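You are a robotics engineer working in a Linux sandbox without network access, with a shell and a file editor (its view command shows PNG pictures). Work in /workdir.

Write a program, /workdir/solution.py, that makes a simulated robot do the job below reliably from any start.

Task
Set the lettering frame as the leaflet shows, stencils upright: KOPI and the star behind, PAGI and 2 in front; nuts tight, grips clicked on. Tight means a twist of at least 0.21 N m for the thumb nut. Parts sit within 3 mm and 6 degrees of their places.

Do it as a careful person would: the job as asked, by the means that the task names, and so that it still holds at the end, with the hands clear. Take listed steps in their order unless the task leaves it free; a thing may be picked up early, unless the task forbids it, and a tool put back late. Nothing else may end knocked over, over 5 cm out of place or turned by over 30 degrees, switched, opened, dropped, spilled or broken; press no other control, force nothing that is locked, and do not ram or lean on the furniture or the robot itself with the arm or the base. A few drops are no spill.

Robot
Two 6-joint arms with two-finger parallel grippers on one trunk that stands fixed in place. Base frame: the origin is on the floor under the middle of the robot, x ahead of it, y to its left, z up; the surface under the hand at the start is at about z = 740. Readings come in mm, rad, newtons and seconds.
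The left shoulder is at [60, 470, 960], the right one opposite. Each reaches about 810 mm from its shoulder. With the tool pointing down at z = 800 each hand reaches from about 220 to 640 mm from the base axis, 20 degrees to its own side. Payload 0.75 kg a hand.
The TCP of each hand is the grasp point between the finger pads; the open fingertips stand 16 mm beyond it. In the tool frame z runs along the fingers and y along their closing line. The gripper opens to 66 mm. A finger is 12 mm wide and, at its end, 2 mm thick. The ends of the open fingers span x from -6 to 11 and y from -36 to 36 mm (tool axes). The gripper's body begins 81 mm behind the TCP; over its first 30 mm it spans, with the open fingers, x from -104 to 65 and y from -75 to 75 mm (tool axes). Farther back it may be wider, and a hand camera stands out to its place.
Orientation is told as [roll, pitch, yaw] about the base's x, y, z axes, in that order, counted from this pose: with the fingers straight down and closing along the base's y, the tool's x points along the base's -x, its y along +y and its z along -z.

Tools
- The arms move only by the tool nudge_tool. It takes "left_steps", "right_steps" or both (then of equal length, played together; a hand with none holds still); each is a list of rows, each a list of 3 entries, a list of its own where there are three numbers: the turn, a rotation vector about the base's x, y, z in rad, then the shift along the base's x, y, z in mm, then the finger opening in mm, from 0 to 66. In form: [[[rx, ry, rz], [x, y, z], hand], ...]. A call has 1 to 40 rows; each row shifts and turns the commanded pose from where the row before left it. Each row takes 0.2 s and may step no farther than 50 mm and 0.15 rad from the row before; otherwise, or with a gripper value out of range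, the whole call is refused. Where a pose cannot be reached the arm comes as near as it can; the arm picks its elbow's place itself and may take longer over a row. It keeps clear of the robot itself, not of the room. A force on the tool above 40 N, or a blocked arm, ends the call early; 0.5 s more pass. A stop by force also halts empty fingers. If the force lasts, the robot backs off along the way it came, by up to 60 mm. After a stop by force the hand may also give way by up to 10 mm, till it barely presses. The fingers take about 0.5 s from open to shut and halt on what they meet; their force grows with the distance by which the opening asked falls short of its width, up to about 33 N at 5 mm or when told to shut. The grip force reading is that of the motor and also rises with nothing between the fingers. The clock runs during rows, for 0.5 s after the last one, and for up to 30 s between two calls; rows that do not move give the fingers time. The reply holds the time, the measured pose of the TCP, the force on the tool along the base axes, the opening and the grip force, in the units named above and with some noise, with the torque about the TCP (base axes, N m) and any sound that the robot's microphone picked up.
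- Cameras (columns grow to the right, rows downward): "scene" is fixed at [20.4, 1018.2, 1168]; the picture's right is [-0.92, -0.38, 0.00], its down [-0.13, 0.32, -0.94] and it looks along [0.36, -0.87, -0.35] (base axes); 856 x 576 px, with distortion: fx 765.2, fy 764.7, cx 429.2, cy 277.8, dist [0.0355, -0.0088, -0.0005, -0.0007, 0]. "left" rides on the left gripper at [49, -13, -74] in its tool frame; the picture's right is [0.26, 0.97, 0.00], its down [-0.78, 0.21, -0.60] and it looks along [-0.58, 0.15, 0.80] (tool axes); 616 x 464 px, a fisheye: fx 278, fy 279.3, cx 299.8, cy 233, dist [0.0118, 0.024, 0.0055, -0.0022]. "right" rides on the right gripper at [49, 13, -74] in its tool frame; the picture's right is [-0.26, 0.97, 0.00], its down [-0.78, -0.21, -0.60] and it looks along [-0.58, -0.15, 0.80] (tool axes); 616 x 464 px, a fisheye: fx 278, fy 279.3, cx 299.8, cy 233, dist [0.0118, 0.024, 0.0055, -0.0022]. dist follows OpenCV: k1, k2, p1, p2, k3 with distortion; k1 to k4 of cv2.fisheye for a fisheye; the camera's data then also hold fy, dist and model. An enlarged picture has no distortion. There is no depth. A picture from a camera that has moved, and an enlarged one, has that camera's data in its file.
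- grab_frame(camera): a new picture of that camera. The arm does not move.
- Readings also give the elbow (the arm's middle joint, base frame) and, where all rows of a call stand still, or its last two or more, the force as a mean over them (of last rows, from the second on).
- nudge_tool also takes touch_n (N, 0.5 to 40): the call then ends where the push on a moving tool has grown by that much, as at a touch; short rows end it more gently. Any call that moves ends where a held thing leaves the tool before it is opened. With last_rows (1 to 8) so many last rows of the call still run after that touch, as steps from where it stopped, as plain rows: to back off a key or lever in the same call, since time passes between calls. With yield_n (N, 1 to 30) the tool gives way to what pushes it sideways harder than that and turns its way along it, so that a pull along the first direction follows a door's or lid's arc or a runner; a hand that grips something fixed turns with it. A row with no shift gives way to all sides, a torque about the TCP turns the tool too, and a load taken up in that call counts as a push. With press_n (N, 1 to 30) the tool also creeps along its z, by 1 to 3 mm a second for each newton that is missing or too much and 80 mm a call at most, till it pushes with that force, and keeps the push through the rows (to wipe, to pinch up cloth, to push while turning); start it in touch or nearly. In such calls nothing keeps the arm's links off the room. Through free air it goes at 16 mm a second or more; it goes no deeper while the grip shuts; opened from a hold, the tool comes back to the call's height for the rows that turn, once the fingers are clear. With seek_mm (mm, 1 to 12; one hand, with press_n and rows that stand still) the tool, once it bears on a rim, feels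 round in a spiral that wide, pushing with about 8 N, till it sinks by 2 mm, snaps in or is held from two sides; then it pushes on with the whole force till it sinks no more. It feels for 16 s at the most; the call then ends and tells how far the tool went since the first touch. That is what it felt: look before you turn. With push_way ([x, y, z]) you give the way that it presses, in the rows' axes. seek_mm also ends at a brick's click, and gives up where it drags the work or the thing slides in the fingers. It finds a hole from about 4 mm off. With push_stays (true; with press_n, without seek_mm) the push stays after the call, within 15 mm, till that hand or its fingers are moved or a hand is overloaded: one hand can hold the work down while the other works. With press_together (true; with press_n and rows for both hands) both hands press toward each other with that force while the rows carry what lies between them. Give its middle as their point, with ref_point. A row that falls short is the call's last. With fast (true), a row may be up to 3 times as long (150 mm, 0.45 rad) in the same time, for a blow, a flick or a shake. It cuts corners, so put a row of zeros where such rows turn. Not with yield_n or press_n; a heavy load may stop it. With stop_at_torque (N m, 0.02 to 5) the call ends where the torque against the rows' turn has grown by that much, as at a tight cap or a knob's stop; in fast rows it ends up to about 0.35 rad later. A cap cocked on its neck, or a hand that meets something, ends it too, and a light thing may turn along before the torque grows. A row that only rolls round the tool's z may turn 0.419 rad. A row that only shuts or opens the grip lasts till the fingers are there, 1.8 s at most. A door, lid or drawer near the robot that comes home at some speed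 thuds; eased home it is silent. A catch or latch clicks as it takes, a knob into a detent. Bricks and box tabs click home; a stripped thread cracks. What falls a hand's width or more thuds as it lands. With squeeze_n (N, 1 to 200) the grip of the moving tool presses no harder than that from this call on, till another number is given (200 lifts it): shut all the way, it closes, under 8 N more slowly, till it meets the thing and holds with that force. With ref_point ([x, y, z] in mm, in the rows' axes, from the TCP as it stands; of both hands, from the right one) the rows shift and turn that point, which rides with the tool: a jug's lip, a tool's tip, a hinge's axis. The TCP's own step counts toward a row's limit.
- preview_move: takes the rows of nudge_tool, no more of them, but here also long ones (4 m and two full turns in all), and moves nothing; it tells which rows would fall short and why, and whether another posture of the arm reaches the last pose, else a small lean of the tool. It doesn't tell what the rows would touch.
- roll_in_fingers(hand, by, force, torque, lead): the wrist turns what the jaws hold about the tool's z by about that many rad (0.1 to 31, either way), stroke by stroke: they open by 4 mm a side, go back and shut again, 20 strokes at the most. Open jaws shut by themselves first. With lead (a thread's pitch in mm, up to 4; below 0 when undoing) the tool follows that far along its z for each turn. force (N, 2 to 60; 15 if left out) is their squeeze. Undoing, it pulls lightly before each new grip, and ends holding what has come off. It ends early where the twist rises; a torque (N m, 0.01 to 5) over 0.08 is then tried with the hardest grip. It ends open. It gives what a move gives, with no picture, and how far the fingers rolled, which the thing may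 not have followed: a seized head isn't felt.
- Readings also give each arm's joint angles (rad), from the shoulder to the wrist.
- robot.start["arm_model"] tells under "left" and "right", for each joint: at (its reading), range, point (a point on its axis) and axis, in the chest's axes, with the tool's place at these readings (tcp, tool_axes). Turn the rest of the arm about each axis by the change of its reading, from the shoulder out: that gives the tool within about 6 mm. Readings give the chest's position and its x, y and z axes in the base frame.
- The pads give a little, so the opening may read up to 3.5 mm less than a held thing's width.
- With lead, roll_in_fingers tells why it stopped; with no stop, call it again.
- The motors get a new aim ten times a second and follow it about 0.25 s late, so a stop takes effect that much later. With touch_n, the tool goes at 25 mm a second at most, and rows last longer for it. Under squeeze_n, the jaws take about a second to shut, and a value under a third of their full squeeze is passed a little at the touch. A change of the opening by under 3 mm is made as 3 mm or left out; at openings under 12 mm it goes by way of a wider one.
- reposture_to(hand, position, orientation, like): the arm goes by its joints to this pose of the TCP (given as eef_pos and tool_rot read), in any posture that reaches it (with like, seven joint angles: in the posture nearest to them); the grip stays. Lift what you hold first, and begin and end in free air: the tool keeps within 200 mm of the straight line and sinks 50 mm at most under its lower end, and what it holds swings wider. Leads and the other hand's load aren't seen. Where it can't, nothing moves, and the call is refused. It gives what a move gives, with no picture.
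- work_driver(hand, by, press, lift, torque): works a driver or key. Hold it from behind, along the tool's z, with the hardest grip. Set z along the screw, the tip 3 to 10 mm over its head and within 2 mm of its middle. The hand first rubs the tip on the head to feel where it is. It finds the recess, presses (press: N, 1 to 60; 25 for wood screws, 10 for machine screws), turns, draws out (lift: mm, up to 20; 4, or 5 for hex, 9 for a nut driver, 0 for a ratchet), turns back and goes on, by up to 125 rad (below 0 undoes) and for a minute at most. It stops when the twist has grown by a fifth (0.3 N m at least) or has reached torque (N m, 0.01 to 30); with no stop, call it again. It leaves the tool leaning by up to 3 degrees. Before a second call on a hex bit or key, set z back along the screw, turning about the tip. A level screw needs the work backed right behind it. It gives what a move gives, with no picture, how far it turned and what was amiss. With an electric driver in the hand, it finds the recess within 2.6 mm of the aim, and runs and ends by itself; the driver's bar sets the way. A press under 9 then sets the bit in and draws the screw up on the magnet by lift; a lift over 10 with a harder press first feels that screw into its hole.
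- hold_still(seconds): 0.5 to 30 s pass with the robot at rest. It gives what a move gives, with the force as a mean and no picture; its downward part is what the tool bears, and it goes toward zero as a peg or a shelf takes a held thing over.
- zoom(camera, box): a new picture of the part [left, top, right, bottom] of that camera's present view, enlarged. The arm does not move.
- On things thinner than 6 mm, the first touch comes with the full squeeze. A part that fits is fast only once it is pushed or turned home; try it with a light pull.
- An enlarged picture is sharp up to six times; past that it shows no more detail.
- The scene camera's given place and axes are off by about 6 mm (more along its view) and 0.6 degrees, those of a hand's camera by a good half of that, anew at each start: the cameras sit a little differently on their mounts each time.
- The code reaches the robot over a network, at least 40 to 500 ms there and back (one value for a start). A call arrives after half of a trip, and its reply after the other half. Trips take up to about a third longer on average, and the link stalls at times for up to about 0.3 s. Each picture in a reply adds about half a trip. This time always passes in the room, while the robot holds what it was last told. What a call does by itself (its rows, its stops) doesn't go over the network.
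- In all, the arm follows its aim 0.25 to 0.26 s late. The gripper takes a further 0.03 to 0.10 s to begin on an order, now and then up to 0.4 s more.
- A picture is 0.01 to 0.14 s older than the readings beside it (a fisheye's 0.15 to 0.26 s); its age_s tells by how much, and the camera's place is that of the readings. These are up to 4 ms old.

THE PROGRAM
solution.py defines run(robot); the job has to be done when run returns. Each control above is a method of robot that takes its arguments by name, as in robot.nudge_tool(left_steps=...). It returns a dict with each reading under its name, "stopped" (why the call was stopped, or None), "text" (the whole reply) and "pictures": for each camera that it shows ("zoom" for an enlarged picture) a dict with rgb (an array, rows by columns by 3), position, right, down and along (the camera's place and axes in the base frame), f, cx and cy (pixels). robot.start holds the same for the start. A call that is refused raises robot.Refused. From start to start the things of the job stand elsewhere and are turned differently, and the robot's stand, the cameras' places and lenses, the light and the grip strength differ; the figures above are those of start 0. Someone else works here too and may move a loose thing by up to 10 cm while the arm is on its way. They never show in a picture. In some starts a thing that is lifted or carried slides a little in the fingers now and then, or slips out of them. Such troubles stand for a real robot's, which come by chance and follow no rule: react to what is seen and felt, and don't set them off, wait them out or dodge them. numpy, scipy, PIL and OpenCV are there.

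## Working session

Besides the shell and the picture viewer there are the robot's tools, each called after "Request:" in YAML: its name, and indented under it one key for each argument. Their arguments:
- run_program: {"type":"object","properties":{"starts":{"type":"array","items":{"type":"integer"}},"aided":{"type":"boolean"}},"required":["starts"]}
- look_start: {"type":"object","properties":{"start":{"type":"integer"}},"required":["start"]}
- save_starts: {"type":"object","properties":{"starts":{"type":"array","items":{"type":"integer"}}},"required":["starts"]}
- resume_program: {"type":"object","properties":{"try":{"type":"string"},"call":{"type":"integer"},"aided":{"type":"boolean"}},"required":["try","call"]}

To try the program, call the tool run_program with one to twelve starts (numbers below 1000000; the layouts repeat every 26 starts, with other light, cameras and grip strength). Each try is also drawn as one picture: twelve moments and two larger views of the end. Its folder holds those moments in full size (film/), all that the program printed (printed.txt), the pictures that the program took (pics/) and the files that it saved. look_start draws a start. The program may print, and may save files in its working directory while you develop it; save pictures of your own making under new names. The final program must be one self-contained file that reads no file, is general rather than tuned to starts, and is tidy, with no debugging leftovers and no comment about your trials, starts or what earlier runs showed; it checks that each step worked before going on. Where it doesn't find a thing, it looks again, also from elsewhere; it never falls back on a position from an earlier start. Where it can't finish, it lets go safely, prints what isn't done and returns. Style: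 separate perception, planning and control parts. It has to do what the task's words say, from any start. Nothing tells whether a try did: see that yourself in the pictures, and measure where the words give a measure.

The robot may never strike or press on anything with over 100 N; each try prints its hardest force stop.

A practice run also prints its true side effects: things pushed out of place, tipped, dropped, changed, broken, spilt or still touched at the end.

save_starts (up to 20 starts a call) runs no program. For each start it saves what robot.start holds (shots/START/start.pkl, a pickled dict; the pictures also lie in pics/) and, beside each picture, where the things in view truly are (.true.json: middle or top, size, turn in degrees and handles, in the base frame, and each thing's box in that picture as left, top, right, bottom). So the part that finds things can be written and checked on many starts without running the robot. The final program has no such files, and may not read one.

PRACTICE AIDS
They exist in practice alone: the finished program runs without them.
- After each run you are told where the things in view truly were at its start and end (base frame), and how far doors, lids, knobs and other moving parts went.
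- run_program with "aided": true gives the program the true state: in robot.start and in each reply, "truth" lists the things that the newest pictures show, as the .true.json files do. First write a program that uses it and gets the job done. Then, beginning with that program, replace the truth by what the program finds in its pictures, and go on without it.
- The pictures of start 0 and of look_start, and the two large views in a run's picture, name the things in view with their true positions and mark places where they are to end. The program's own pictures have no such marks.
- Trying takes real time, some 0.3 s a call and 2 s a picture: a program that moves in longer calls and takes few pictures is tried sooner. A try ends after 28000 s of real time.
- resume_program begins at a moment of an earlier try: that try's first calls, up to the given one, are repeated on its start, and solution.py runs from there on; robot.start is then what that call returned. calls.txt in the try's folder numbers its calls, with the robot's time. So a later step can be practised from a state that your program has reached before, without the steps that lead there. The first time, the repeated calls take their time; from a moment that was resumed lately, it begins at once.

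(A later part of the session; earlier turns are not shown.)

```bash
cd /workdir; cut -c1-250 runs/026_start2/said.txt | grep -v "off before" | sed 's/"left joints.*//'; tail -1 runs/026_start2/calls.txt
```

```text
swing left 30 90
  stroke  12  79 w26.8/26.8 h40.43 miss [ 0.3 -0.3 -1. ] felt [-0.6 -0.3] F [-14.9  11.4   6.1] Mz 0.05 t 1348.1
  stroke   0  90 w26.8/26.8 h40.11 miss [ 0.4  0.1 -0.2] felt [-0.2 -0.6] F [-13.3  11.5   8.5] Mz 0.09 t 1361.0
  stopped: stopped in row 21 (left hand): the torque grew by the amount asked; the commanded pose is now the measured one
   lag at stop [ 6.1  0.9 -8.1] [
  stroke   1  88 w26.8/26.8 h39.81 miss [ 0.5 -1.  -0. ] felt [-0.2 -0.6] F [ 5.7 -3.7  3.5] Mz -0.15 t 1373.7
   up miss [ 1.4 -0.3  0.8 -0.3 -0.3  0.8] off [  0.8   2.5 -13.9  -0.5   1.4   0.6] TOTAL 257
  nut seen True 0.86 [-1.1 -0.   0.4 -0.2 -0.2  0.7] view 0 slide [ 1.4 -2.3 -0.9]
swing left 0 180
  stroke  -3 183 w26.8/26.8 h40.06 miss [ 0.7 -1.4 -1.3] felt [-0.9 -1.2] F [-0.7  0.2  4.4] Mz 0.11 t 1398.7
  stopped: stopped in row 26 (left hand): the torque grew by the amount asked; the commanded pose is now the measured one
   lag at stop [  2.6  -3.2 -14.7] [
  stroke  -0 107 w26.8/26.8 h39.69 miss [ 2.3  3.7 -0.9] felt [-0.9 -1.2] F [ 1.1 -1.4  0.9] Mz -0.24 t 1416.0
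   up miss [ 3.1 -2.2  5.5 -0.5 -0.8  1.6] off [ -0.    4.4 -21.5  -1.    1.7   2.3] TOTAL 290
  nut seen True 0.87 [-1.4  0.6  2.3 -0.5 -0.9 -0.1] view 1 slide [ 1.9 -3.8 -0.6]
swing left 0 180
  stroke   4 176 w26.8/26.8 h40.09 miss [-0.1  0.4 -1.7] felt [-0.4  0.9] F [-2.2  0.2  5.1] Mz 0.01 t 1437.6
  stopped: stopped in row 25 (left hand): the torque grew by the amount asked; the commanded pose is now the measured one
   lag at stop [  2.   -5.8 -15.2] [
  stroke  -0 103 w26.8/26.8 h39.73 miss [2.4 4.9 0.1] felt [-0.4  0.9] F [-0.6  0.3  1.4] Mz -0.17 t 1455.5
   up miss [ 0.9 -0.4  3.1 -0.3 -0.3  1.1] off [  0.5   1.7 -22.   -1.3   1.5   3.9] TOTAL 278
  nut seen True 0.87 [-1.3  0.5  1.1 -0.8 -0.4  2. ] view 2 slide [ 1.8 -3.6 -0.7]
swing left 5 180
  stroke   4 176 w26.8/26.8 h40.09 miss [ 1.2  1.  -1.4] felt [-1.   0.1] F [-7.9  9.9  6.5] Mz 0.06 t 1473.5
  stopped: stopped in row 34 (left hand): the held thing left the tool; the commanded pose is now the measured one
   lag at stop [ 16.   12.8 -16. ] [
  stroke  -0 148 w26.8/0.0 h39.57 miss [-12.  -14.7  -0.8] felt [-1.   0.1] F [ 1.6 -1.8  0.3] Mz 0.00 t 1493.5
   up miss [ 1.1 -1.6  5.1 -0.6 -0.3  0.4] off [ -0.2   2.7 -26.   -0.7   1.9   5. ] TOTAL 324
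  nut seen True 0.63 [-1.3  0.8  1.1 -0.5 -0.9  5.1] view 3 slide [ 1.6  1.1 -2.2]
swing left 30 90
  stopped: stopped in row 20 (left hand): the held thing left the tool; the commanded pose is now the measured one
   lag at stop [ 16.7  19.4 -22. ] [
  stroke  -0  85 w26.8/0.0 h39.51 miss [-11.7 -20.8   2.5] felt [-0.2 -0.6] F [ 6.8 -4.8  0. ] Mz -0.07 t 1511.0
   up miss [1.6 0.6 5.  0.3 0.1 0.5] off [ -0.7   0.4 -30.   -0.7   1.2   5.6] TOTAL 85
swing left 0 180
  stopped: stopped in row 2 (left hand): the force on the tool passed its limit at 44 N (the readings are from after the stop); the commanded pose is now the measured one
   lag at stop [  3.3   2.8 -43. ] [
Traceback (most recent call last):
  File "solution.py", line 2387, in run
    try: main(j)
         ~~~~^^^
  File "solution.py", line 2407, in main
    a,stop=j.stroke(arm,s,sw,9,.3,20);tot+=a
           ~~~~~~~~^^^^^^^^^^^^^^^^^^
  File "solution.py", line 2213, in stroke
    self.steady(arm, tool(first), 1.2, 1.5, 1.5 * DEG)
    ~~~~~~~~~~~^^^^^^^^^^^^^^^^^^^^^^^^^^^^^^^^^^^^^^^
  File "solution.py", line 1989, in steady
    raise Trouble("the hand was stopped")
<run_path>.Trouble: the hand was stopped

788 1520.4 s nudge_tool
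```

```bash
cd /workdir && wc -l src/*.py dev/*.py && cat src/a_geometry.py src/b_models.py
```

```text
   204 src/a_geometry.py
   177 src/b_models.py
   249 src/c_track.py
   121 src/d_calibration.py
   271 src/d_find.py
   153 src/d_sight.py
    96 src/e_kinematics.py
   152 src/f_room.py
   191 src/g_plan.py
   183 src/h_arm.py
   175 src/i_work.py
   125 src/i_work2.py
   160 src/i_work3.py
    99 src/j_job.py
     7 src/z_dev.py
     8 dev/al.py
    62 dev/bundle.py
    70 dev/cam.py
    28 dev/errs.py
    14 dev/exp1.py
     9 dev/exp10.py
    16 dev/exp11.py
    10 dev/exp2.py
     5 dev/exp3.py
     5 dev/exp4.py
    13 dev/exp5.py
     5 dev/exp6.py
    19 dev/exp7.py
    21 dev/exp8.py
     6 dev/exp9.py
    19 dev/fing.py
    49 dev/fingfit.py
    27 dev/head0.py
    21 dev/head1.py
    30 dev/head2.py
    41 dev/kinfit.py
    12 dev/lag.py
     9 dev/lag2.py
    25 dev/lag3.py
    91 dev/lib.py
    16 dev/mont.py
     4 dev/show.py
    10 dev/t1.py
    20 dev/t10.py
    11 dev/t11.py
    40 dev/t12.py
    10 dev/t13.py
    10 dev/t14.py
    16 dev/t15.py
    13 dev/t2.py
     8 dev/t3.py
    21 dev/t4.py
    10 dev/t4b.py
    19 dev/t4c.py
     5 dev/t4d.py
    17 dev/t5.py
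    26 dev/t6.py
    11 dev/t7.py
    16 dev/t8.py
    19 dev/t9.py
    33 dev/tail.py
     3 dev/zs.py
  3316 total
"""Sets the lettering frame: ten stencils, the clamp plate, four thumb nuts, two lifting grips.

The file has five parts: geometry, part models, perception, planning, control and, last, the job.
Lengths are in mm, angles in rad; poses are 4 x 4 matrices in the robot's base frame.
"""
import contextlib
import copy
import functools
import itertools

import cv2
import numpy as np
from scipy import ndimage
from scipy.linalg import block_diag
from scipy.optimize import linear_sum_assignment
from scipy.spatial import ConvexHull
from scipy.spatial.transform import Rotation

# =====================================================================================
# Geometry
# =====================================================================================

X, Y, Z = np.eye(3)
DEG = np.pi / 180


def unit(v):
    v = np.asarray(v, float)
    return v / (np.linalg.norm(v, axis=-1, keepdims=True) + 1e-12)


def norm(v):
    return float(np.linalg.norm(v))


def wrap(angle, period=2 * np.pi):
    return (angle + period / 2) % period - period / 2


def turn(vector):
    """Rotation matrix of a rotation vector."""
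    return cv2.Rodrigues(np.asarray(vector, float).copy())[0]


def turn_vector(matrix):
    return Rotation.from_matrix(matrix).as_rotvec()


def pose(position=(0, 0, 0), rotation=None):
    T = np.eye(4)
    T[:3, 3] = position
    if rotation is not None:
        T[:3, :3] = rotation
    return T


def flat_pose(x, y, z, yaw=0.0):
    return pose((x, y, z), turn(Z * yaw))


def inverse(T):
    return pose(-T[:3, :3].T @ T[:3, 3], T[:3, :3].T)


def apply(T, points):
    return np.asarray(points, float) @ T[:3, :3].T + T[:3, 3]


def moved(T, step):
    """T shifted by step[:3] and turned about its own origin by step[3:], both along base axes."""
    step = np.asarray(step, float)
    return pose(T[:3, 3] + step[:3], turn(step[3:]) @ T[:3, :3] if len(step) > 3 else T[:3, :3])


def gap(A, B):
    """The step that takes pose B to pose A."""
    return np.r_[A[:3, 3] - B[:3, 3], turn_vector(A[:3, :3] @ B[:3, :3].T)]


def swung(T, centre, vector):
    """T turned about a point."""
    R = turn(vector)
    return pose(centre + R @ (T[:3, 3] - centre), R @ T[:3, :3])


def yaw_of(T):
    return float(np.arctan2(T[1, 0] - T[0, 1], T[0, 0] + T[1, 1]))


def tilt_of(T):
    return float(np.arccos(np.clip(T[2, 2], -1, 1)))


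def heading(angle):
    return np.array([np.cos(angle), np.sin(angle), 0.0])


def spread(shift, angle):
    """Information matrix of a pose whose shift and turn have these standard deviations."""
    return np.diag(1 / np.r_[np.ones(3) * shift, np.ones(3) * angle] ** 2)


class Solid:
    """A convex polyhedron with one paint on top and another on its steep faces."""

    def __init__(self, points, paint, side=None):
        hull = ConvexHull(np.asarray(points, float))
        _, first, face_of = np.unique(np.round(hull.equations, 4) + 0.0, axis=0,
                                      return_index=True, return_inverse=True)
        face_of = face_of.ravel()
        self.planes = hull.equations[first]
        self.corners = hull.points[hull.vertices]
        self.paints = np.where(self.planes[:, 2] > 0.5, paint, paint if side is None else side)
        self.edges = []
        for i, (triangle, neighbours) in enumerate(zip(hull.simplices, hull.neighbors)):
            for k, j in enumerate(neighbours):
                if i < j and face_of[i] != face_of[j]:
                    a, b = hull.points[np.delete(triangle, k)]
                    self.edges.append((a, b, face_of[i], face_of[j]))


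class Shape:
    """Convex solids in one frame, with points strewn along their edges."""

    def __init__(self, solids, spacing=3.0):
        self.solids = solids
        self.corners = np.vstack([s.corners for s in solids])
        self.middle = (self.corners.min(0) + self.corners.max(0)) / 2
        self.radius = np.linalg.norm(self.corners - self.middle, axis=1).max()
        rows = []
        for s in solids:
            for a, b, f, g in s.edges:
                length = norm(b - a)
                if length < 1.9:
                    continue
                count = max(1, int(round(length / (spacing if length < 320 else 3 * spacing))))
                for t in (np.arange(count) + 0.5) / count:
                    rows.append(np.r_[a + t * (b - a), (b - a) / length, s.planes[f, :3],
                                      s.planes[g, :3], s.paints[f], s.paints[g]])
        rows = np.array(rows)
        self.points, self.tangents = rows[:, 0:3], rows[:, 3:6]
        self.normals = rows[:, 6:12].reshape(-1, 2, 3)
        self.paints = rows[:, 12:].astype(int)

    def cast(self, origin, rays):
        """Distance and paint of the first face that each ray meets (shape axes)."""
        depth, paint = np.full(len(rays), np.inf), np.zeros(len(rays), int)
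        for s in self.solids:
            middle = (s.corners.min(0) + s.corners.max(0)) / 2 - origin
            radius2 = ((s.corners - origin - middle) ** 2).sum(1).max()
            near = np.flatnonzero(middle @ middle - np.maximum(rays @ middle, 0) ** 2 <= radius2)
            if not len(near):
                continue
            slope = rays[near] @ s.planes[:, :3].T
            slope[slope == 0] = 1e-9
            t = -(s.planes[:, :3] @ origin + s.planes[:, 3]) / slope
            entry = np.where(slope < 0, t, -np.inf)
            face = entry.argmax(1)
            first = entry[np.arange(len(near)), face]
            hit = (first < np.where(slope > 0, t, np.inf).min(1)) & (first > 0) & (first < depth[near])
            depth[near[hit]], paint[near[hit]] = first[hit], s.paints[face[hit]]
        return depth, paint


def box(xs, ys, zs, paint, side=None, bevel=0.0):
    """A cuboid; the bevel takes off its upper edges."""
    (x0, x1), (y0, y1), (z0, z1) = sorted(xs), sorted(ys), sorted(zs)
    bx, by = np.ones(2) * bevel
    points = list(itertools.product((x0, x1), (y0, y1), (z0, z1 - max(bx, by))))
    points += list(itertools.product((x0 + bx, x1 - bx), (y0 + by, y1 - by), (z1,)))
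    return Solid(np.unique(points, axis=0), paint, side)


def lathe(profile, paint, side=None, centre=(0, 0), facets=16):
    """A faceted solid of revolution about z; the profile lists (radius to the corners, height)."""
    angles = (np.arange(facets) + 0.5) * 2 * np.pi / facets
    return Solid([(centre[0] + r * np.cos(a), centre[1] + r * np.sin(a), z)
                  for r, z in profile for a in angles], paint, side)


class Body:
    """A shape at a pose."""

    def __init__(self, shape, T, name=""):
        self.shape, self.T, self.name = shape, T, name

    @property
    def at(self):
        return self.T[:3, 3]


def cast(bodies, origin, rays):
    """Distance, paint and body index of what each ray meets first."""
    depth = np.full(len(rays), np.inf)
    paint, owner = np.zeros(len(rays), int), np.full(len(rays), -1)
    for index, body in enumerate(bodies):
        middle = apply(body.T, body.shape.middle) - origin
        near = np.flatnonzero(middle @ middle - np.maximum(rays @ middle, 0) ** 2 <= body.shape.radius ** 2)
        if len(near):
            d, p = body.shape.cast(apply(inverse(body.T), origin), rays[near] @ body.T[:3, :3])
            closer = d < depth[near]
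            chosen = near[closer]
            depth[chosen], paint[chosen], owner[chosen] = d[closer], p[closer], index
    return depth, paint, owner


# =====================================================================================
# Part models
# =====================================================================================

UNKNOWN, BOARD, TABLE, METAL, GREY, GREY_SIDE, BLUE, WOOD, RED, BLACK, FINGER, BORE = range(12)
# How each paint looks under white light: log brightness, log red / blue, log red / green.
LOOKS = np.array([[np.nan] * 3, [4.75, 0.34, 0.12], [4.45, -0.05, -0.12], [4.95, 0, 0], [5.2, 0.05, 0.01],
                  [4.75, 0.05, 0.01], [3.75, -0.88, -0.42], [4.55, 0.55, 0.3], [4.3, 1.15, 1.05],
                  [3.85, -0.02, -0.01], [3.65, 0, 0], [3.1, -0.02, -0.01]])

TABLE_Z, BOARD_Z = 740.0, 752.0
FRAME_TOP, LEDGE, EAR_TOP = 13.0, 6.0, 10.5           # above the board
STUD_X, STUD_Y, STUD_TOP = 66.0, 132.0, 44.5
PIN_Y, PIN_TOP = 172.0, 22.5
ROW_X, PITCH = 39.0, 44.45
PLATE_Z = 27.0                                        # the plate's middle when it lies on the stencils
NUT_START, NUT_Z = 47.3, 40.0                         # a nut's middle at the thread's start, and on the plate
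LEAD, FLAT = 1.25, np.pi / 4                          # the thread's pitch; the turn from one flat of a nut to the next
KNOB_Z = EAR_TOP + 20
BOARD_X, BOARD_Y = (-195.0, 135.0), (-450.0, 450.0)   # in the frame's axes
TABLE_EDGE = -235.0


def frame_shape():
    """Origin under the frame's middle; x points from the FRONT label to the back row."""
    solids = []
    for s in (1, -1):
        solids += [box((-90, 90), (s * 109.5, s * 150), (0, FRAME_TOP), METAL, UNKNOWN, 2),
                   box((s * 65.5, s * 90), (-113, 113), (0, FRAME_TOP), METAL, UNKNOWN, 2),
                   box((-20, 20), (s * 149, s * 190), (0, EAR_TOP), METAL, UNKNOWN, 0.6),
                   box((s * 60, s * 66), (-110, 110), (0, LEDGE), METAL, UNKNOWN),
                   lathe([(4, EAR_TOP), (4, PIN_TOP - 3), (2, PIN_TOP)], UNKNOWN, centre=(0, s * PIN_Y), facets=8)]
        solids += [lathe([(4.2, FRAME_TOP), (4.2, STUD_TOP)], UNKNOWN, centre=(t * STUD_X, s * STUD_Y), facets=8)
                   for t in (1, -1)]
        solids += [box((-66, 66), (s * y - 1.5, s * y + 1.5), (0, FRAME_TOP), METAL, UNKNOWN, (0, 1.4))
                   for y in (PITCH / 2, PITCH * 1.5)]
    solids += [box((-12.5, 12.5), (-113, 113), (0, FRAME_TOP), METAL, UNKNOWN, 2),
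               box((-18, 18), (-110, 110), (0, LEDGE), METAL, UNKNOWN),
               box((-85, -71), (-45, 45), (FRAME_TOP, FRAME_TOP + 0.2), RED)]
    return Shape(solids, 5.0)


def bench_shape():
    """The board and the table under it, in the frame's axes."""
    return Shape([box(BOARD_X, BOARD_Y, (TABLE_Z - BOARD_Z, 0), BOARD),
                  box((TABLE_EDGE, 330), (-800, 700), (-40, TABLE_Z - BOARD_Z), TABLE, UNKNOWN)], 4.0)


def stencil_shape():
    """Origin at the middle; x points to the top of the letter."""
    solids = [box((-22, 22), (-16, 16), (-8, -4.7), BLUE)]
    for s in (1, -1):
        solids += [box((s * 21.5, s * 26), (-20, 20), (-6, 8), GREY, GREY_SIDE),
                   box((-26, 26), (s * 15.5, s * 20), (-6, 8), GREY, GREY_SIDE)]
    return Shape(solids, 4.0)


def plate_shape():
    """Origin at the middle; the axes are the frame's when the plate is on."""
    solids = [box((-16.5, 16.5), (-107, 107), (-4.3, 5), WOOD)]
    for s in (1, -1):
        solids += [box((-90, 90), (s * 106, s * 150), (-4.3, 5), WOOD),
                   box((s * 61.5, s * 90), (-107, 107), (-4.3, 5), WOOD)]
        solids += [lathe([(5.7, 4), (5.7, 5.1)], BORE, centre=(t * STUD_X, s * STUD_Y), facets=8) for t in (1, -1)]
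    return Shape(solids, 5.0)


def nut_shape():
    """Origin at the middle, hub down; flats face x and y."""
    return Shape([lathe([(14.85, -2.6), (14.85, 8)], BLACK, facets=8), lathe([(9, -8), (9, -2)], BLACK),
                  lathe([(4.7, -8.1), (4.7, 8.1)], BORE, facets=12)], 2.0)


def knob_shape():
    """A lifting grip: origin at the middle, socket down."""
    return Shape([lathe([(11, -20), (11, -7.5)], RED),
                  lathe([(11, -8), (14, 4), (14, 15), (10, 20)], RED)], 3.0)


SIGNS = "KOPI*AG2R7"
# The stencils' floors from above, in cells of 1.5 mm, in the order of SIGNS.
SIGN_PICTURES = """
................... ................... ................... ................... ...................
..+++++....+++++... ................... ..+++++++++++...... ........+++........ ...................
.######+..######+.. ....+++++++++++.... .+############+.... .......+###+....... ...................
.######+..######... ...#############... .###############+.. .......+###+....... ...................
.######+.+######... ..###############.. .################.. .......#####....... .........+.........
.######+.######+... .+#######+#######+. .+######++#######+. .......#####....... ........+#+........
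.######+.######.... .+######...######+. .#######...######+. .......#####....... ........+#+........
.######++#####+.... .+######...######+. .#######...#######. .......#####....... ........###........
.######+######+.... .+######...######+. .#######...#######. .......#####....... .......+###+.......
.#############..... .+######...######+. .#######...######+. .......#####....... .......#####.......
.############+..... .#######...#######. .#######+++######+. .......#####....... ++###############++
.############+..... .#######...#######. .################+. .......#####....... .+###############+.
.#############..... .#######...#######. .###############+.. .......#####....... ...+###########+...
.#############..... .#######...#######. .##############+... .......#####....... ....+#########+....
.#############+.... .#######...#######. .########+++++..... .......#####....... .....+#######+.....
.######++######.... .+######...######+. .#######........... .......#####....... .....+#######+.....
.######+.######.... .+######...######+. .#######........... .......#####....... .....#########.....
.######+.######+... .+######...######+. .#######........... .......#####....... ....+####+####+....
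.######+.+######... .+######...######+. .+######........... .......#####....... ....+##+...+##+....
.######+..######... .+#######+#######+. .+######........... .......#####....... ....++.......++....
.+#####+..+#####+.. ..###############.. .+######........... .......#####....... ....+.........+....
.++++++...+#####+.. ...#############... .+++++++........... .......+###+....... ...................
.+++++++...#####+.. ....+++++++++++.... ..++++++........... .......+###+....... ...................
................... ................... ................... ........+++........ ...................
................... ................... ................... ................... ...................

................... ................... ................... ................... ...................
.....+++++++++..... ......+++++........ .......++++........ ..+++++++++++...... ..+++++++++++++++..
....###########.... ...++#########+.... ....+#########+.... .+#############+... ..###############+.
....###########.... ..+#############... ...#############... .###############+.. ..###############+.
....###########.... ..##############+.. ..+##############.. .################+. ..###############+.
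....###########.... .+######+++######.. ..#######+#######+. .#######+++######+. ..++++++++#######+.
...+#####+#####+... .#######...######+. .+######...######+. .#######...######+. ..........#######..
...+#####+#####+... .#######...######+. .+######...######+. .#######...######+. .........#######+..
...+#####.#####+... .#######...+#####+. .+######...######+. .#######...######+. ........+#######...
...######.######... .#######........... .+######...######+. .#######+++######+. ........#######+...
...######.######... .#######..+++++++.. .....++...+######.. .###############+.. .......+######+....
...######.######... .#######.########+. .........+######+.. .##############+... .......#######.....
...#####+.+#####... .#######.########+. .........#######... .##############+... ......#######+.....
..+#####+.+#####+.. .#######.+#######+. ........#######.... .#######++#######.. ......#######......
..+#####+.+#####+.. .#######..+######+. ......+#######..... .#######..+######+. .....#######+......
..+#####...#####+.. .#######...######+. .....+#######...... .#######..+######+. .....#######.......
..+######+######+.. .#######...######+. ....+######+....... .#######..+######+. ....+######+.......
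..###############.. .#######...######+. ...+######+........ .+######..+######+. ....#######........
..###############.. .+######...######+. ..+######+......... .+######..+######+. ...+#######........
..###############.. .+######++#######+. ..#######++++###+.. .+######..+######+. ...+######+........
..#####+...+#####.. ..++++++++#######+. ..###############+. .+######..+#####++. ...+++###+.........
..+++++.....+++++.. ...+++++++##+++#++. ..+++++++++######+. ..++++++..+####+++. ....++++++.........
..+++++.....+++++.. ....+++####+...#++. ..+++++++++++###+.. ..++++++..+####++.. ...+++++++.........
................... ................... ................... ................... ...................
................... ................... ................... ................... ..#................
"""
GLYPHS = dict(zip(SIGNS, (np.array([[".+#".index(mark) / 2 for mark in line.split()[k]] for line in block.splitlines()])
                          for block in SIGN_PICTURES.strip().split("\n\n") for k in range(5))))

# Cross-sections of a finger: z, then its corners in x and y. The pad lies in the plane y = 0.
FINGER_LAYERS = [(16, [(-1.6, 0.1), (8.4, 0.1), (8.1, 2), (-1.6, 2)]),
                 (-20, [(-14.4, 3.5), (13, 2), (15.5, 17.5), (-19, 17)]),
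                 (-40, [(-30, 2), (25, 2), (25, 25), (-30, 25)]),
                 (-78, [(-28, 3), (20, 3), (20, 27), (-28, 27)])]


def finger_shape(s, layers):
    """The finger on the tool's side s of y."""
    rings = [[(x, s * y, z) for x, y in corners] for z, corners in layers]
    return Shape([Solid(a + b, FINGER) for a, b in zip(rings, rings[1:])], 1.5)


FRAME, BENCH, STENCIL, PLATE, NUT, KNOB = (frame_shape(), bench_shape(), stencil_shape(), plate_shape(),
                                           nut_shape(), knob_shape())
STUD = Shape([lathe([(4.1, PLATE_Z + 7), (4.1, STUD_TOP - 1.1), (3, STUD_TOP)], METAL, facets=12)], 1.0)
FLAT_FRAME = Shape([solid for solid in FRAME.solids if solid.corners[:, 2].max() < PIN_TOP], 200)
STENCIL_WALLS = Shape(STENCIL.solids[1:])
FINGERTIPS = {s: finger_shape(s, FINGER_LAYERS[:2]) for s in (1, -1)}
FINGER_ROOTS = {s: finger_shape(s, FINGER_LAYERS[1:]) for s in (1, -1)}
PALM = Shape([box((-45, 30), (-80, 80), (-110, -72), FINGER)], 20.0)


def hand_bodies(tool, opening):
    """What a hand's camera sees of the hand; the two fingertips come first."""
    return [Body(shapes[s], tool @ pose((0, s * opening / 2, 0)))
            for shapes in (FINGERTIPS, FINGER_ROOTS) for s in (1, -1)] + [Body(PALM, tool)]


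# The rest of the hand, in the tool's axes: rail and motor, camera, and the bracket opposite it.
HAND_BLOCKS = [box((-30, 30), (-75, 75), (-115, -78), FINGER), box((-36, 36), (-45, 45), (-230, -110), FINGER),
               box((25, 65), (-36, 36), (-125, -81), FINGER), box((-104, -25), (-30, 30), (-140, -90), FINGER)]
# The slats that the plate lies on at first, in its axes.
SLATS = Shape([box((-90, 90), (s * 105, s * 150), (-13, -4), UNKNOWN) for s in (1, -1)], 200)
# Room that is kept free: the robot's stand, and in the frame's axes the leaflet and the table's right end.
STAND = Shape([box((0, 182), (-620, 620), (770, 836), UNKNOWN)], 200)
SURROUNDS = Shape([Solid([(x, y, z) for y in (-350, 350) for x, z in ((148, -12), (300, 250), (450, 250), (450, -12))],
                         UNKNOWN), box((-150, 200), (-800, -480), (-12, 60), UNKNOWN)], 200)
```

```bash
cd /workdir && cat src/h_arm.py
```

```text
# =====================================================================================
# Control: the arms
# =====================================================================================

OPEN = 66.0
JOINT_JITTER = np.array([2, 3.5, 5.5, 2.4, 4.5, 3.2]) * 1e-3


class Link:
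    """The calls to the robot, and its newest readings."""

    def __init__(self, robot):
        self.robot, self.readings = robot, robot.start

    def call(self, name, **arguments):
        self.readings = getattr(self.robot, name)(**arguments)
        return self.readings

    def pose(self, side):
        angles = Rotation.from_euler("xyz", self.readings[side + "_tool_rot"])
        return pose(self.readings[side + "_eef_pos"], angles.as_matrix() @ TOOL_DOWN)

    def picture(self, side):
        return self.robot.grab_frame(camera=side)["pictures"][side]

    def zoom(self, side, pixels):
        """An enlarged picture of the square around these pixels."""
        low, high = pixels.min(0), pixels.max(0)
        half = np.clip((high - low).max() / 2, 50, 200)
        middle = np.clip((low + high) / 2, half, np.array([615, 463]) - half)
        corners = np.r_[middle - half, middle + half].astype(int).tolist()
        return self.robot.zoom(camera=side, box=corners)["pictures"]["zoom"]


class Lag:
    """Learns how far the tool's reading trails its aim.

    The parts are an offset between the aim and the robot's own command (6), each joint's friction against
    its last turn (6) and the sag under the weight of the arm and of the hand (7).
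    """

    def __init__(self, chain, reading):
        self.chain, self.way = chain, np.zeros(6)
        self.state = np.r_[0, 0, -7, turn_vector(TOOL_DOWN.T @ reading[:3, :3]),
                           np.array([2.2, 16.4, 6.5, 2.8, 3.9, 3, 3, 16, -22, 2, 0, 14, 2.7]) * 1e-3]
        self.covariance = np.diag(np.r_[3, 3, 4, np.array([10, 10, 5, 1, 4, 2, 1, 1.5, 1, 5, 5, 6, 3, 2, 4, 2]) * 1e-3] ** 2)

    def slopes(self, q):
        tool, jacobian = self.chain.forward(q)
        wrist = (carried_over(tool[:3, :3] @ self.chain.wrist_in_tool) @ jacobian)[2] / 500
        upper = np.eye(6)[1] * np.sin(q[1] + self.chain.shoulder_zero)
        joints = np.c_[np.diag(self.way), np.diag(wrist)[:, 1:3], upper, np.diag(jacobian[2] / 200 - 2.5 * wrist)[:, 1:5]]
        return np.c_[block_diag(np.eye(3), tool[:3, :3]), jacobian @ joints], jacobian

    def expect(self, q, step=0):
        """The lag at these joint angles, reached by this step."""
        self.way = np.clip(self.way + step / 0.004, -1, 1)
        return self.slopes(q)[0] @ self.state

    def forget(self, shift, angle):
        self.covariance[:6, :6] += np.linalg.inv(spread(shift, angle))

    def learn(self, q, lag):
        self.forget(0.15, 0.0005)
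        slopes, jacobian = self.slopes(q)
        noise = jacobian * JOINT_JITTER ** 2 @ jacobian.T + np.linalg.inv(spread(0.2, 0.0005))
        surprise = lag - slopes @ self.state
        if surprise @ np.linalg.solve(slopes @ self.covariance @ slopes.T + noise, surprise) > 45:
            say('  SURPRISE',surprise*[1,1,1,57,57,57]) #DEV
            self.forget(norm(surprise[:3]) + 0.1, norm(surprise[3:]) + 0.001)
        gain = self.covariance @ slopes.T @ np.linalg.inv(slopes @ self.covariance @ slopes.T + noise)
        self.state += gain @ surprise
        self.covariance -= gain @ slopes @ self.covariance


def paced(poses, shift, angle):
    """Poses along a path, evenly spaced and no farther apart than this, easing in and out."""
    steps = [gap(b, a) for a, b in zip(poses, poses[1:])]
    marks = np.r_[0, np.cumsum([max(norm(s[:3]) / shift, norm(s[3:]) / angle, 1e-6) for s in steps])]
    count = int(marks[-1]) + 1
    weights = np.r_[0.5, np.ones(count - 1), 0.5] if count > 2 else np.ones(count)
    spaced = []
    for mark in np.cumsum(weights) / weights.sum() * marks[-1]:
        k = min(np.searchsorted(marks, mark), len(steps)) - 1
        spaced.append(moved(poses[k], steps[k] * min((mark - marks[k]) / (marks[k + 1] - marks[k]), 1)))
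    return spaced


class Arm:
    """Moves one hand to true poses; its joints are soft, so it aims past them by what it trails."""

    def __init__(self, link, calibration, side):
        self.link, self.calibration, self.side = link, calibration, side
        self.chain, self.aim, self.asked = calibration.chains[side], link.pose(side), OPEN
        self.lag = Lag(self.chain, self.aim)
        self.load, self.grip, self.width = None, None, 0    # the part held, the tool's pose in its axes, its width

    @property
    def reading(self):
        return self.link.pose(self.side)

    @property
    def joints(self):
        return self.chain.solve(self.reading)

    @property
    def tool(self):
        return self.calibration.tool(self.side, self.reading)

    @property
    def opening(self):
        return self.link.readings[self.side + "_opening"]

    @property
    def force(self):
        return np.array(self.link.readings[self.side + "_contact_force"])

    @property
    def moment(self):
        return np.array(self.link.readings[self.side + "_moment"])

    def send(self, aims, openings, **options):
        """Plays the aims as rows; returns why the robot stopped early, or None."""
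        rows = []
        for aim, opening in zip(aims, openings):
            step = gap(aim, self.aim)
            count = int(max(norm(step[:3]) / 49, norm(step[3:]) / 0.148)) + 1
            rows += [[(step[3:] / count).tolist(), (step[:3] / count).tolist(), float(opening)]] * count
            self.aim, self.asked = aim, opening
        for first in range(0, len(rows), 40):
            stopped = self.link.call("nudge_tool", **{self.side + "_steps": rows[first:first + 40]}, **options)["stopped"]
            ALOG.append(dict(side=self.side,aim=self.aim,reading=self.reading,way=self.lag.way.copy(),state=self.lag.state.copy(),force=self.force,moment=self.moment,opening=self.opening,stopped=stopped,t=self.link.readings['time'],n=len(rows),load=self.load is not None,learn=False)) #DEV
            if stopped:
                say('  stopped:',stopped[:200]) #DEV
                self.lose_aim()
                return stopped
        return None

    def lose_aim(self):
        """After the robot has changed its command by itself."""
        self.aim = moved(self.reading, self.lag.expect(self.joints))
        self.lag.forget(8, 0.03)

    def aims(self, tools):
        """What to command so that the tool goes through these poses."""
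        aims, before = [], self.joints
        for tool in tools:
            reading = self.calibration.reading(self.side, tool)
            q = self.chain.solve(reading)
            aims.append(moved(reading, self.lag.expect(q, q - before)))
            before = q
        return aims

    def follow(self, tools, opening=None, speed=40, free=True, **options):
        """Goes through the poses; free tells that the hand will touch nothing."""
        aims = self.aims(paced([self.tool] + list(tools), speed, min(speed / 250, 0.14)))
        stopped = self.send(aims, [self.asked if opening is None else opening] * len(aims), **options)
        miss = gap(self.tool, tools[-1])
        if not stopped and (norm(miss[3:]) > 12 * DEG or free and norm(miss[:3]) > 25):
            say('  FELL SHORT',miss*[1,1,1,57,57,57]) #DEV
            self.lose_aim()
            return "fell short"
        if free and not stopped:
            self.lag.learn(self.joints, gap(self.aim, self.reading))
            ALOG[-1]['learn']=True;ALOG[-1]['err']=gap(self.tool,tools[-1]) #DEV
        return stopped

    def settle(self, tool, side=1.0, height=2.0, angle=1.0 * DEG, tries=8):
        """Goes to a pose close by and corrects itself till it is this near; returns why it was stopped, or None."""
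        for attempt in range(tries):
            miss = gap(self.tool, tool)
            if max(norm(miss[:2]) / side, abs(miss[2]) / height, norm(miss[3:]) / angle) < 1 + 0.1 * attempt:
                break
            stopped = self.follow([tool], speed=12)
            if stopped:
                return stopped
        return None

    def fingers(self, opening, **options):
        return self.send([self.aim], [opening], **options)
ALOG=[] #DEV
```

```bash
cd /workdir && cat src/i_work3.py src/j_job.py src/z_dev.py
```

```text
# =====================================================================================
# Control: nuts and grips
# =====================================================================================

class Stud:
    """A stud of the frame, and what is known of the nut on it."""

    def __init__(self, x, y):
        self.x, self.y, self.nut = x, y, None
        self.height, self.yaw = NUT_START, 0.0
        self.felt = np.zeros(3)      # where the hand feels the stud, from where the camera sees it

    def place(self, height=None):
        return flat_pose(self.x, self.y, self.height if height is None else height, self.yaw)

    def wind(self, angle):
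        self.yaw -= angle
        self.height -= LEAD * angle / (2 * np.pi)


class Fitter(Handler):
    """Puts parts over the frame's studs and pins, turns them and presses them home."""

    def on_frame(self, place):
        return self.scene.frame.T @ place

    @staticmethod
    def give(arm, force):
        """About how far the hand has to aim below what it touches to press with this force."""
        return force * (norm((arm.tool[:3, 3] - arm.chain.shoulder)[:2]) / 600) ** 2

    def sight_post(self, arm, shape, place):
        """Looks closely at the part in the hand and at the stud or pin that is to take it.

        Returns where the post's tip is and the direction in which the camera saw it.
        """
        post = self.on_frame(pose((*place[:2, 3], 0)))
        tip = apply(post, Z * shape.corners[:, 2].max())
        over = self.on_frame(place) @ arm.grip
        over = moved(over, Z * (tip[2] + 20 - apply(self.on_frame(place), arm.load.shape.corners)[:, 2].min()))
        eye = (over @ self.calibration.mount(arm.side))[:3, 3] - tip
        self.travel(arm, moved(over, -unit(eye * (1, 1, 0)) * np.interp(norm(eye[:2]) / eye[2], (0.4, 0.9), (20, 0))))
        view = self.picture(arm)
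        post = self.on_frame(pose((*place[:2, 3], 0)))
        held = apply(arm.tool @ inverse(arm.grip), arm.load.shape.corners)
        close = self.close_up(arm, view, np.r_[held, apply(post, 1.05 * shape.corners)])
        before=arm.grip #DEV
        arm.grip, merit = self.sight.fit_grip(close, arm.load, arm.grip)
        d=gap(inverse(arm.grip),inverse(before));say('  grip',round(merit,2),d[:3],d[3:]/DEG,'view',len(VLOG)-1,view.placed,round(view.share,2),view.count) #DEV
        shift = self.sight.fit_post(close, shape, post)
        tip = apply(post, Z * shape.corners[:, 2].max())
        if shift is not None:
            tip += shift + gap(arm.tool, view.T @ inverse(view.mount))[:3]
        return tip, unit(tip - view.at)

    def feel_in(self, arm, shape, place):
        """Taps the part in the hand on a stud or pin till its bore drops over the tip; returns the tool's pose there.

        The first tap lands beside the bore and tells the tip's height. Each miss makes its surroundings less likely.
        """
        tip, ray = self.sight_post(arm, shape, place)
        part = self.on_frame(place)
        level = moved(part @ arm.grip, tip - apply(part, Z * arm.load.shape.corners[:, 2].min()))
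        mouth = apply(inverse(arm.grip), Z * arm.load.shape.corners[:, 2].min())
        grid = level_grid((-5, 5), (-5, 5), 0, 0.25)
        aim, drift, tops = 5.5 * unit(level[:3, 1] * (1, 1, 0)), np.zeros(3), []
        for _ in range(16):
            self.steady(arm, moved(level, aim - drift + 9 * Z), 0.6, 4.0)
            over = apply(arm.tool, mouth) - tip
            if arm.follow([moved(level, aim - drift - (4 + self.give(arm, 5)) * Z)], speed=5, free=False):
                raise Trouble("the hand was stopped")
            landed = apply(arm.tool, mouth) - tip
            say('  tap',aim[:2],over,landed,arm.force) #DEV
            if tops and landed[2] < np.median(tops) - 2.2:
                return moved(level, landed)
            if not tops:
                likely = np.exp(-0.5 * ((grid - ray * np.clip(landed[2], -2, 2) / ray[2])[..., :2] ** 2).sum(-1) / 1.2 ** 2)
                likely += 0.02
            likely *= 1 - 0.9 * ramp(np.linalg.norm((grid - landed)[..., :2], axis=-1), 1.8, 0.8)
            tops.append(landed[2])
            drift += ((landed - over) * (1, 1, 0) - drift) / (len(tops) + 0.5)
            aim = grid[np.unravel_index(ndimage.gaussian_filter(likely, 4).argmax(), likely.shape)]
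        raise Trouble("the part does not go over its post")

    def start_nut(self, arm, stud):
        """Sets the nut in the hand on the stud's tip and turns it into the thread."""
        tool = self.feel_in(arm, STUD, stud.place())
        middle = (tool @ inverse(arm.grip))[:3, 3]
        stud.felt = middle - self.on_frame(stud.place(NUT_START))[:3, 3]
        arm.follow([swung(moved(tool, -self.give(arm, 6) * Z), middle, -Z * angle) for angle in np.linspace(0, FLAT, 6)], speed=25, free=False)
        say('  nut turned',gap(arm.tool@inverse(arm.grip),pose(middle))[:3],arm.force,'felt',stud.felt) #DEV
        stud.felt[2] = 0
        stud.nut, stud.height = arm.load, NUT_START
        stud.wind(FLAT)
        self.release(arm)
        self.scene.fitted[stud.nut] = stud.place()
        self.calibration.loosen_frame()

    def stroke(self, arm, stud, swing, most, torque, speed):
        """Turns a nut clockwise by up to so much; returns the angle and whether the twist stopped it."""
        def tool(angle):
            return moved(swing.tool(middle + stud.felt, angle), -Z * LEAD * (angle - first) / (2 * np.pi))

        def arc(start, end):
            return [tool(angle) for angle in np.linspace(start, end, int(abs(end - start) / 0.14) + 2)]

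        nut = self.on_frame(stud.place())
        middle, first = nut[:3, 3], wrap(swing.first - yaw_of(nut) - FLAT / 2 + 0.1, FLAT) + FLAT / 2 - 0.1
        last = min(swing.span, first + most)
        if norm(apply(arm.tool, PAD) - middle) > 12:
            self.travel(arm, moved(tool(first), 20 * Z), NUT_OPENING)
        elif arm.follow(arc(wrap(swing.first - tool_angles(arm.tool)[0] - np.pi / 2) + np.pi / 2, first)):
            raise Trouble("the hand was stopped")
        self.steady(arm, tool(first), 1.2, 1.5, 1.5 * DEG)
        arm.fingers(0)
        before, width = arm.tool, arm.opening
        if not 24 < width < 32:
            raise Trouble("the fingers did not close on the nut")
        path = [moved(T, -self.give(arm, 5.5) * Z) for T in arc(first, last)]
        stopped = arm.follow(path, speed=speed, free=False, stop_at_torque=torque)
        after = arm.tool
        angle = wrap(tool_angles(before)[0] - tool_angles(after)[0] - np.pi / 2) + np.pi / 2
        stud.wind(angle)
        # The axis is the one point that the stroke has left in its place; it also lies midway between the pads.
        step, across = after @ inverse(before), before[:2, 1]
        slopes = np.r_[(np.eye(3) - step[:3, :3])[:2, :2], [across], 1.2 * np.eye(2)]
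        centre = middle + stud.felt
        misses = np.r_[(apply(step, centre) - centre)[:2], across @ (before[:3, 3] - centre)[:2], 0, 0]
        if not stopped:
            stud.felt[:2] = np.clip(stud.felt[:2] + np.linalg.lstsq(slopes, misses, rcond=None)[0], -4, 4)
        say('  stroke %3.0f %3.0f w%.1f/%.1f h%.2f'%(first/DEG,angle/DEG,width,arm.opening,stud.height),'miss',gap(after,tool(last))[:3],'felt',stud.felt[:2],'F',arm.force,'Mz %.2f'%arm.moment[2],'t',self.link.readings['time']) #DEV
        self.scene.fitted[stud.nut] = stud.place()
        arm.fingers(NUT_OPENING)
        return angle, bool(stopped)

    def swing_for(self, stud):
        with self.scene.without(stud.nut):
            swing = plan_swing(self.on_frame(stud.place(NUT_Z))[:3, 3], [self.reach(arm) for arm in self.arms.values()],
                               Room(self.scene))
        if swing is None:
            raise Trouble("no hand can turn the nut")
        say('swing',swing.side,round(swing.tilt/DEG),round(swing.span/DEG)) #DEV
        return self.arms[swing.side], swing

    def see_nut(self, arm, stud):
        """Looks at the nut on a stud; returns its pose in the frame's axes."""
        self.calibration.loosen_frame()
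        views = self.look(arm, self.on_frame(stud.place())[:3, 3], 120, unit(self.on_frame(stud.place())[:3, 3] * (1, 1, 0) - arm.chain.shoulder * (1, 1, 0)) * 0.9 - Z)
        ok=self.refit(stud.nut, views, firm=False)
        say('  nut seen',ok,round(stud.nut.merit,2),gap(inverse(self.scene.frame.T)@stud.nut.T,stud.place())*[1,1,1,57,57,57],'view',len(VLOG)-1,'slide',self.calibration.state[SLIDE]*[1,1,57]) #DEV

    def run_down(self, stud, height):
        arm, swing = self.swing_for(stud)
        while stud.height > height + 0.03:
            if self.stroke(arm, stud, swing, (stud.height - height) / LEAD * 2 * np.pi, 0.3, 30)[1]:
                break
        arm.follow([moved(arm.tool, 25 * Z)])
        self.see_nut(arm, stud)


# =====================================================================================
# The job
# =====================================================================================

class Job(Fitter):
    def attempt(self, name, step, *arguments):
        """Tries a step with a part of this name till it has worked; True if it has."""
        shun = []
        for _ in range(6):
            try:
                parts = self.find(name)
                if not parts:
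                    return False
                step(parts, shun, *arguments)
                return True
            except Trouble as trouble:
                say('TROUBLE',name,trouble,'t',self.link.readings['time']) #DEV
                self.recover()
        return False

    def set_stencil(self, parts, shun, pocket):
        part = min(parts, key=lambda p: norm(p.at - self.on_frame(pocket)[:3, 3]))
        goals = [(moved(self.on_frame(pocket), Z * rise), cost) for rise, cost in ((2, 0), (5, 0.5), (8, 1.3))]
        hop = self.bring(part, goals, shun=shun)
        arm, place = self.arms[hop.side], inverse(self.scene.frame.T) @ goals[0][0]
        place[2, 3] = (hop.place @ inverse(hop.grip))[2, 3] - BOARD_Z
        self.place(arm, lambda: self.on_frame(place))
        self.calibration.loosen_frame()
        part.T = self.on_frame(pocket)
        view = self.picture(arm)
        part.T = self.on_frame(pocket)
        if not self.refit(part, [view], firm=False):
            self.lose(part)
            raise Trouble("the stencil is not in its pocket")
        miss = gap(part.T, self.on_frame(pocket))
        say('  seated',round(part.merit,2),miss[:3],miss[3:]/DEG,'slide',self.calibration.state[SLIDE]*[1,1,57.3],'view',len(VLOG)-1) #DEV
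        if norm(miss[:2]) > 2.5 or miss[2] > 1.6 or norm(miss[3:]) > 2.5 * DEG:
            raise Trouble("the stencil has not sunk into its pocket")
        self.scene.fitted[part] = pocket

    def set_stencils(self):
        for x, row in ROWS.items():
            for k, sign in enumerate(row):
                if not self.attempt(sign, self.set_stencil, pose((x, (2 - k) * PITCH, LEDGE + 8))):
                    return False
        return True

    def set_plate(self, parts, shun):
        plate, seat = parts[0], pose((0, 0, PLATE_Z))
        slats = Body(SLATS, plate.T)
        hop = self.bring(plate, [(self.on_frame(seat), 0)], shun=shun)
        self.scene.kept_free.append(slats)
        arm = self.arms[hop.side]
        arm.lag.forget(3, 0.005)
        if (self.on_frame(seat) @ hop.grip)[:3, 1] @ hop.place[:3, 1] < 0:
            seat = seat @ flat_pose(0, 0, 0, np.pi)
        above = STUD_TOP + 5 - PLATE_Z

        def tool(height):
            return moved(self.on_frame(seat) @ arm.grip, height * Z)

        self.travel(arm, tool(above + 14), headroom=10)
        for _ in range(3):
            self.check_grip(arm)
            self.steady(arm, tool(above + 6), 1.0, 2.5, 0.5 * DEG)
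            self.check_grip(arm)
            self.steady(arm, tool(above + 4), 0.8, 2.0, 0.4 * DEG)
            say('  hover',gap(arm.tool,tool(above+4))*[1,1,1,57,57,57]) #DEV
            arm.follow([tool(above - 9)], speed=3, free=False)
            say('  down1',gap(arm.tool,tool(0))*[1,1,1,57,57,57],arm.force) #DEV
            if gap(arm.tool, tool(above))[2] < -4:
                break
            arm.follow([tool(above + 10)], speed=8)
            self.calibration.loosen_frame()
        else:
            raise Trouble("the plate does not go over the studs")
        arm.follow([tool(-4)], speed=4, free=False)
        say('  down2',gap(arm.tool,tool(0))*[1,1,1,57,57,57],arm.force) #DEV
        self.release(arm, 50)
        arm.lag.forget(3, 0.005)
        self.calibration.loosen_frame()
        plate.T = self.on_frame(seat)
        if not self.refit(plate, [self.picture(arm)], firm=False):
            self.lose(plate)
            raise Trouble("the plate is not on the frame")
        miss = gap(plate.T, self.on_frame(seat))
        say('  seated',round(plate.merit,2),miss[:3],miss[3:]/DEG,'slide',self.calibration.state[SLIDE]*[1,1,57.3],'view',len(VLOG)-1) #DEV
        if norm(miss[:2]) > 4 or miss[2] > 3 or norm(miss[3:]) > 2 * DEG:
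            raise Trouble("the plate has not sunk onto the stencils")
        self.scene.fitted[plate] = moved(seat, np.r_[miss[:2], 0, 0, 0, miss[5]])

    def set_nut(self, parts, shun, stud):
        goal = self.on_frame(stud.place(NUT_START + 5))
        nut = min(parts, key=lambda part: norm(part.at - goal[:3, 3]))
        hop = self.bring(nut, [(goal, 0)], (0, -FLAT), shun)
        stud.yaw = yaw_of(inverse(self.scene.frame.T) @ hop.place @ inverse(hop.grip))
        self.start_nut(self.arms[hop.side], stud)
def say(*a): #DEV
    with np.printoptions(precision=1,suppress=True,linewidth=200): SAID.append(' '.join(str(x) for x in a)) #DEV
def angs(T): return (tool_angles(T)/DEG).round().astype(int) #DEV
SAID=[];VLOG=[] #DEV
def logview(j,v): #DEV
    d={k:getattr(v,k,None) for k in ('T','told','side','opening','grip','placed','share','count','step','reading','chi')};d.update(load=v.load and v.load.name,frame=j.scene.frame.T.copy(),bench=j.scene.bench.T.copy(),carried=[b.T for b in v.carried],t=j.link.readings['time'],parts=[(b.name,b.T.copy()) for b in j.scene.parts],clamped=j.scene.frame.shape is not FRAME);VLOG.append(d) #DEV
    if not v.placed and v.count>25 or v.chi>25: say('  [%d]'%(len(VLOG)-1),v.side,'ok' if v.placed else 'NOT PLACED',round(v.share,2),v.count,round(v.chi),v.step[:3],v.step[3:6]/DEG) #DEV
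```

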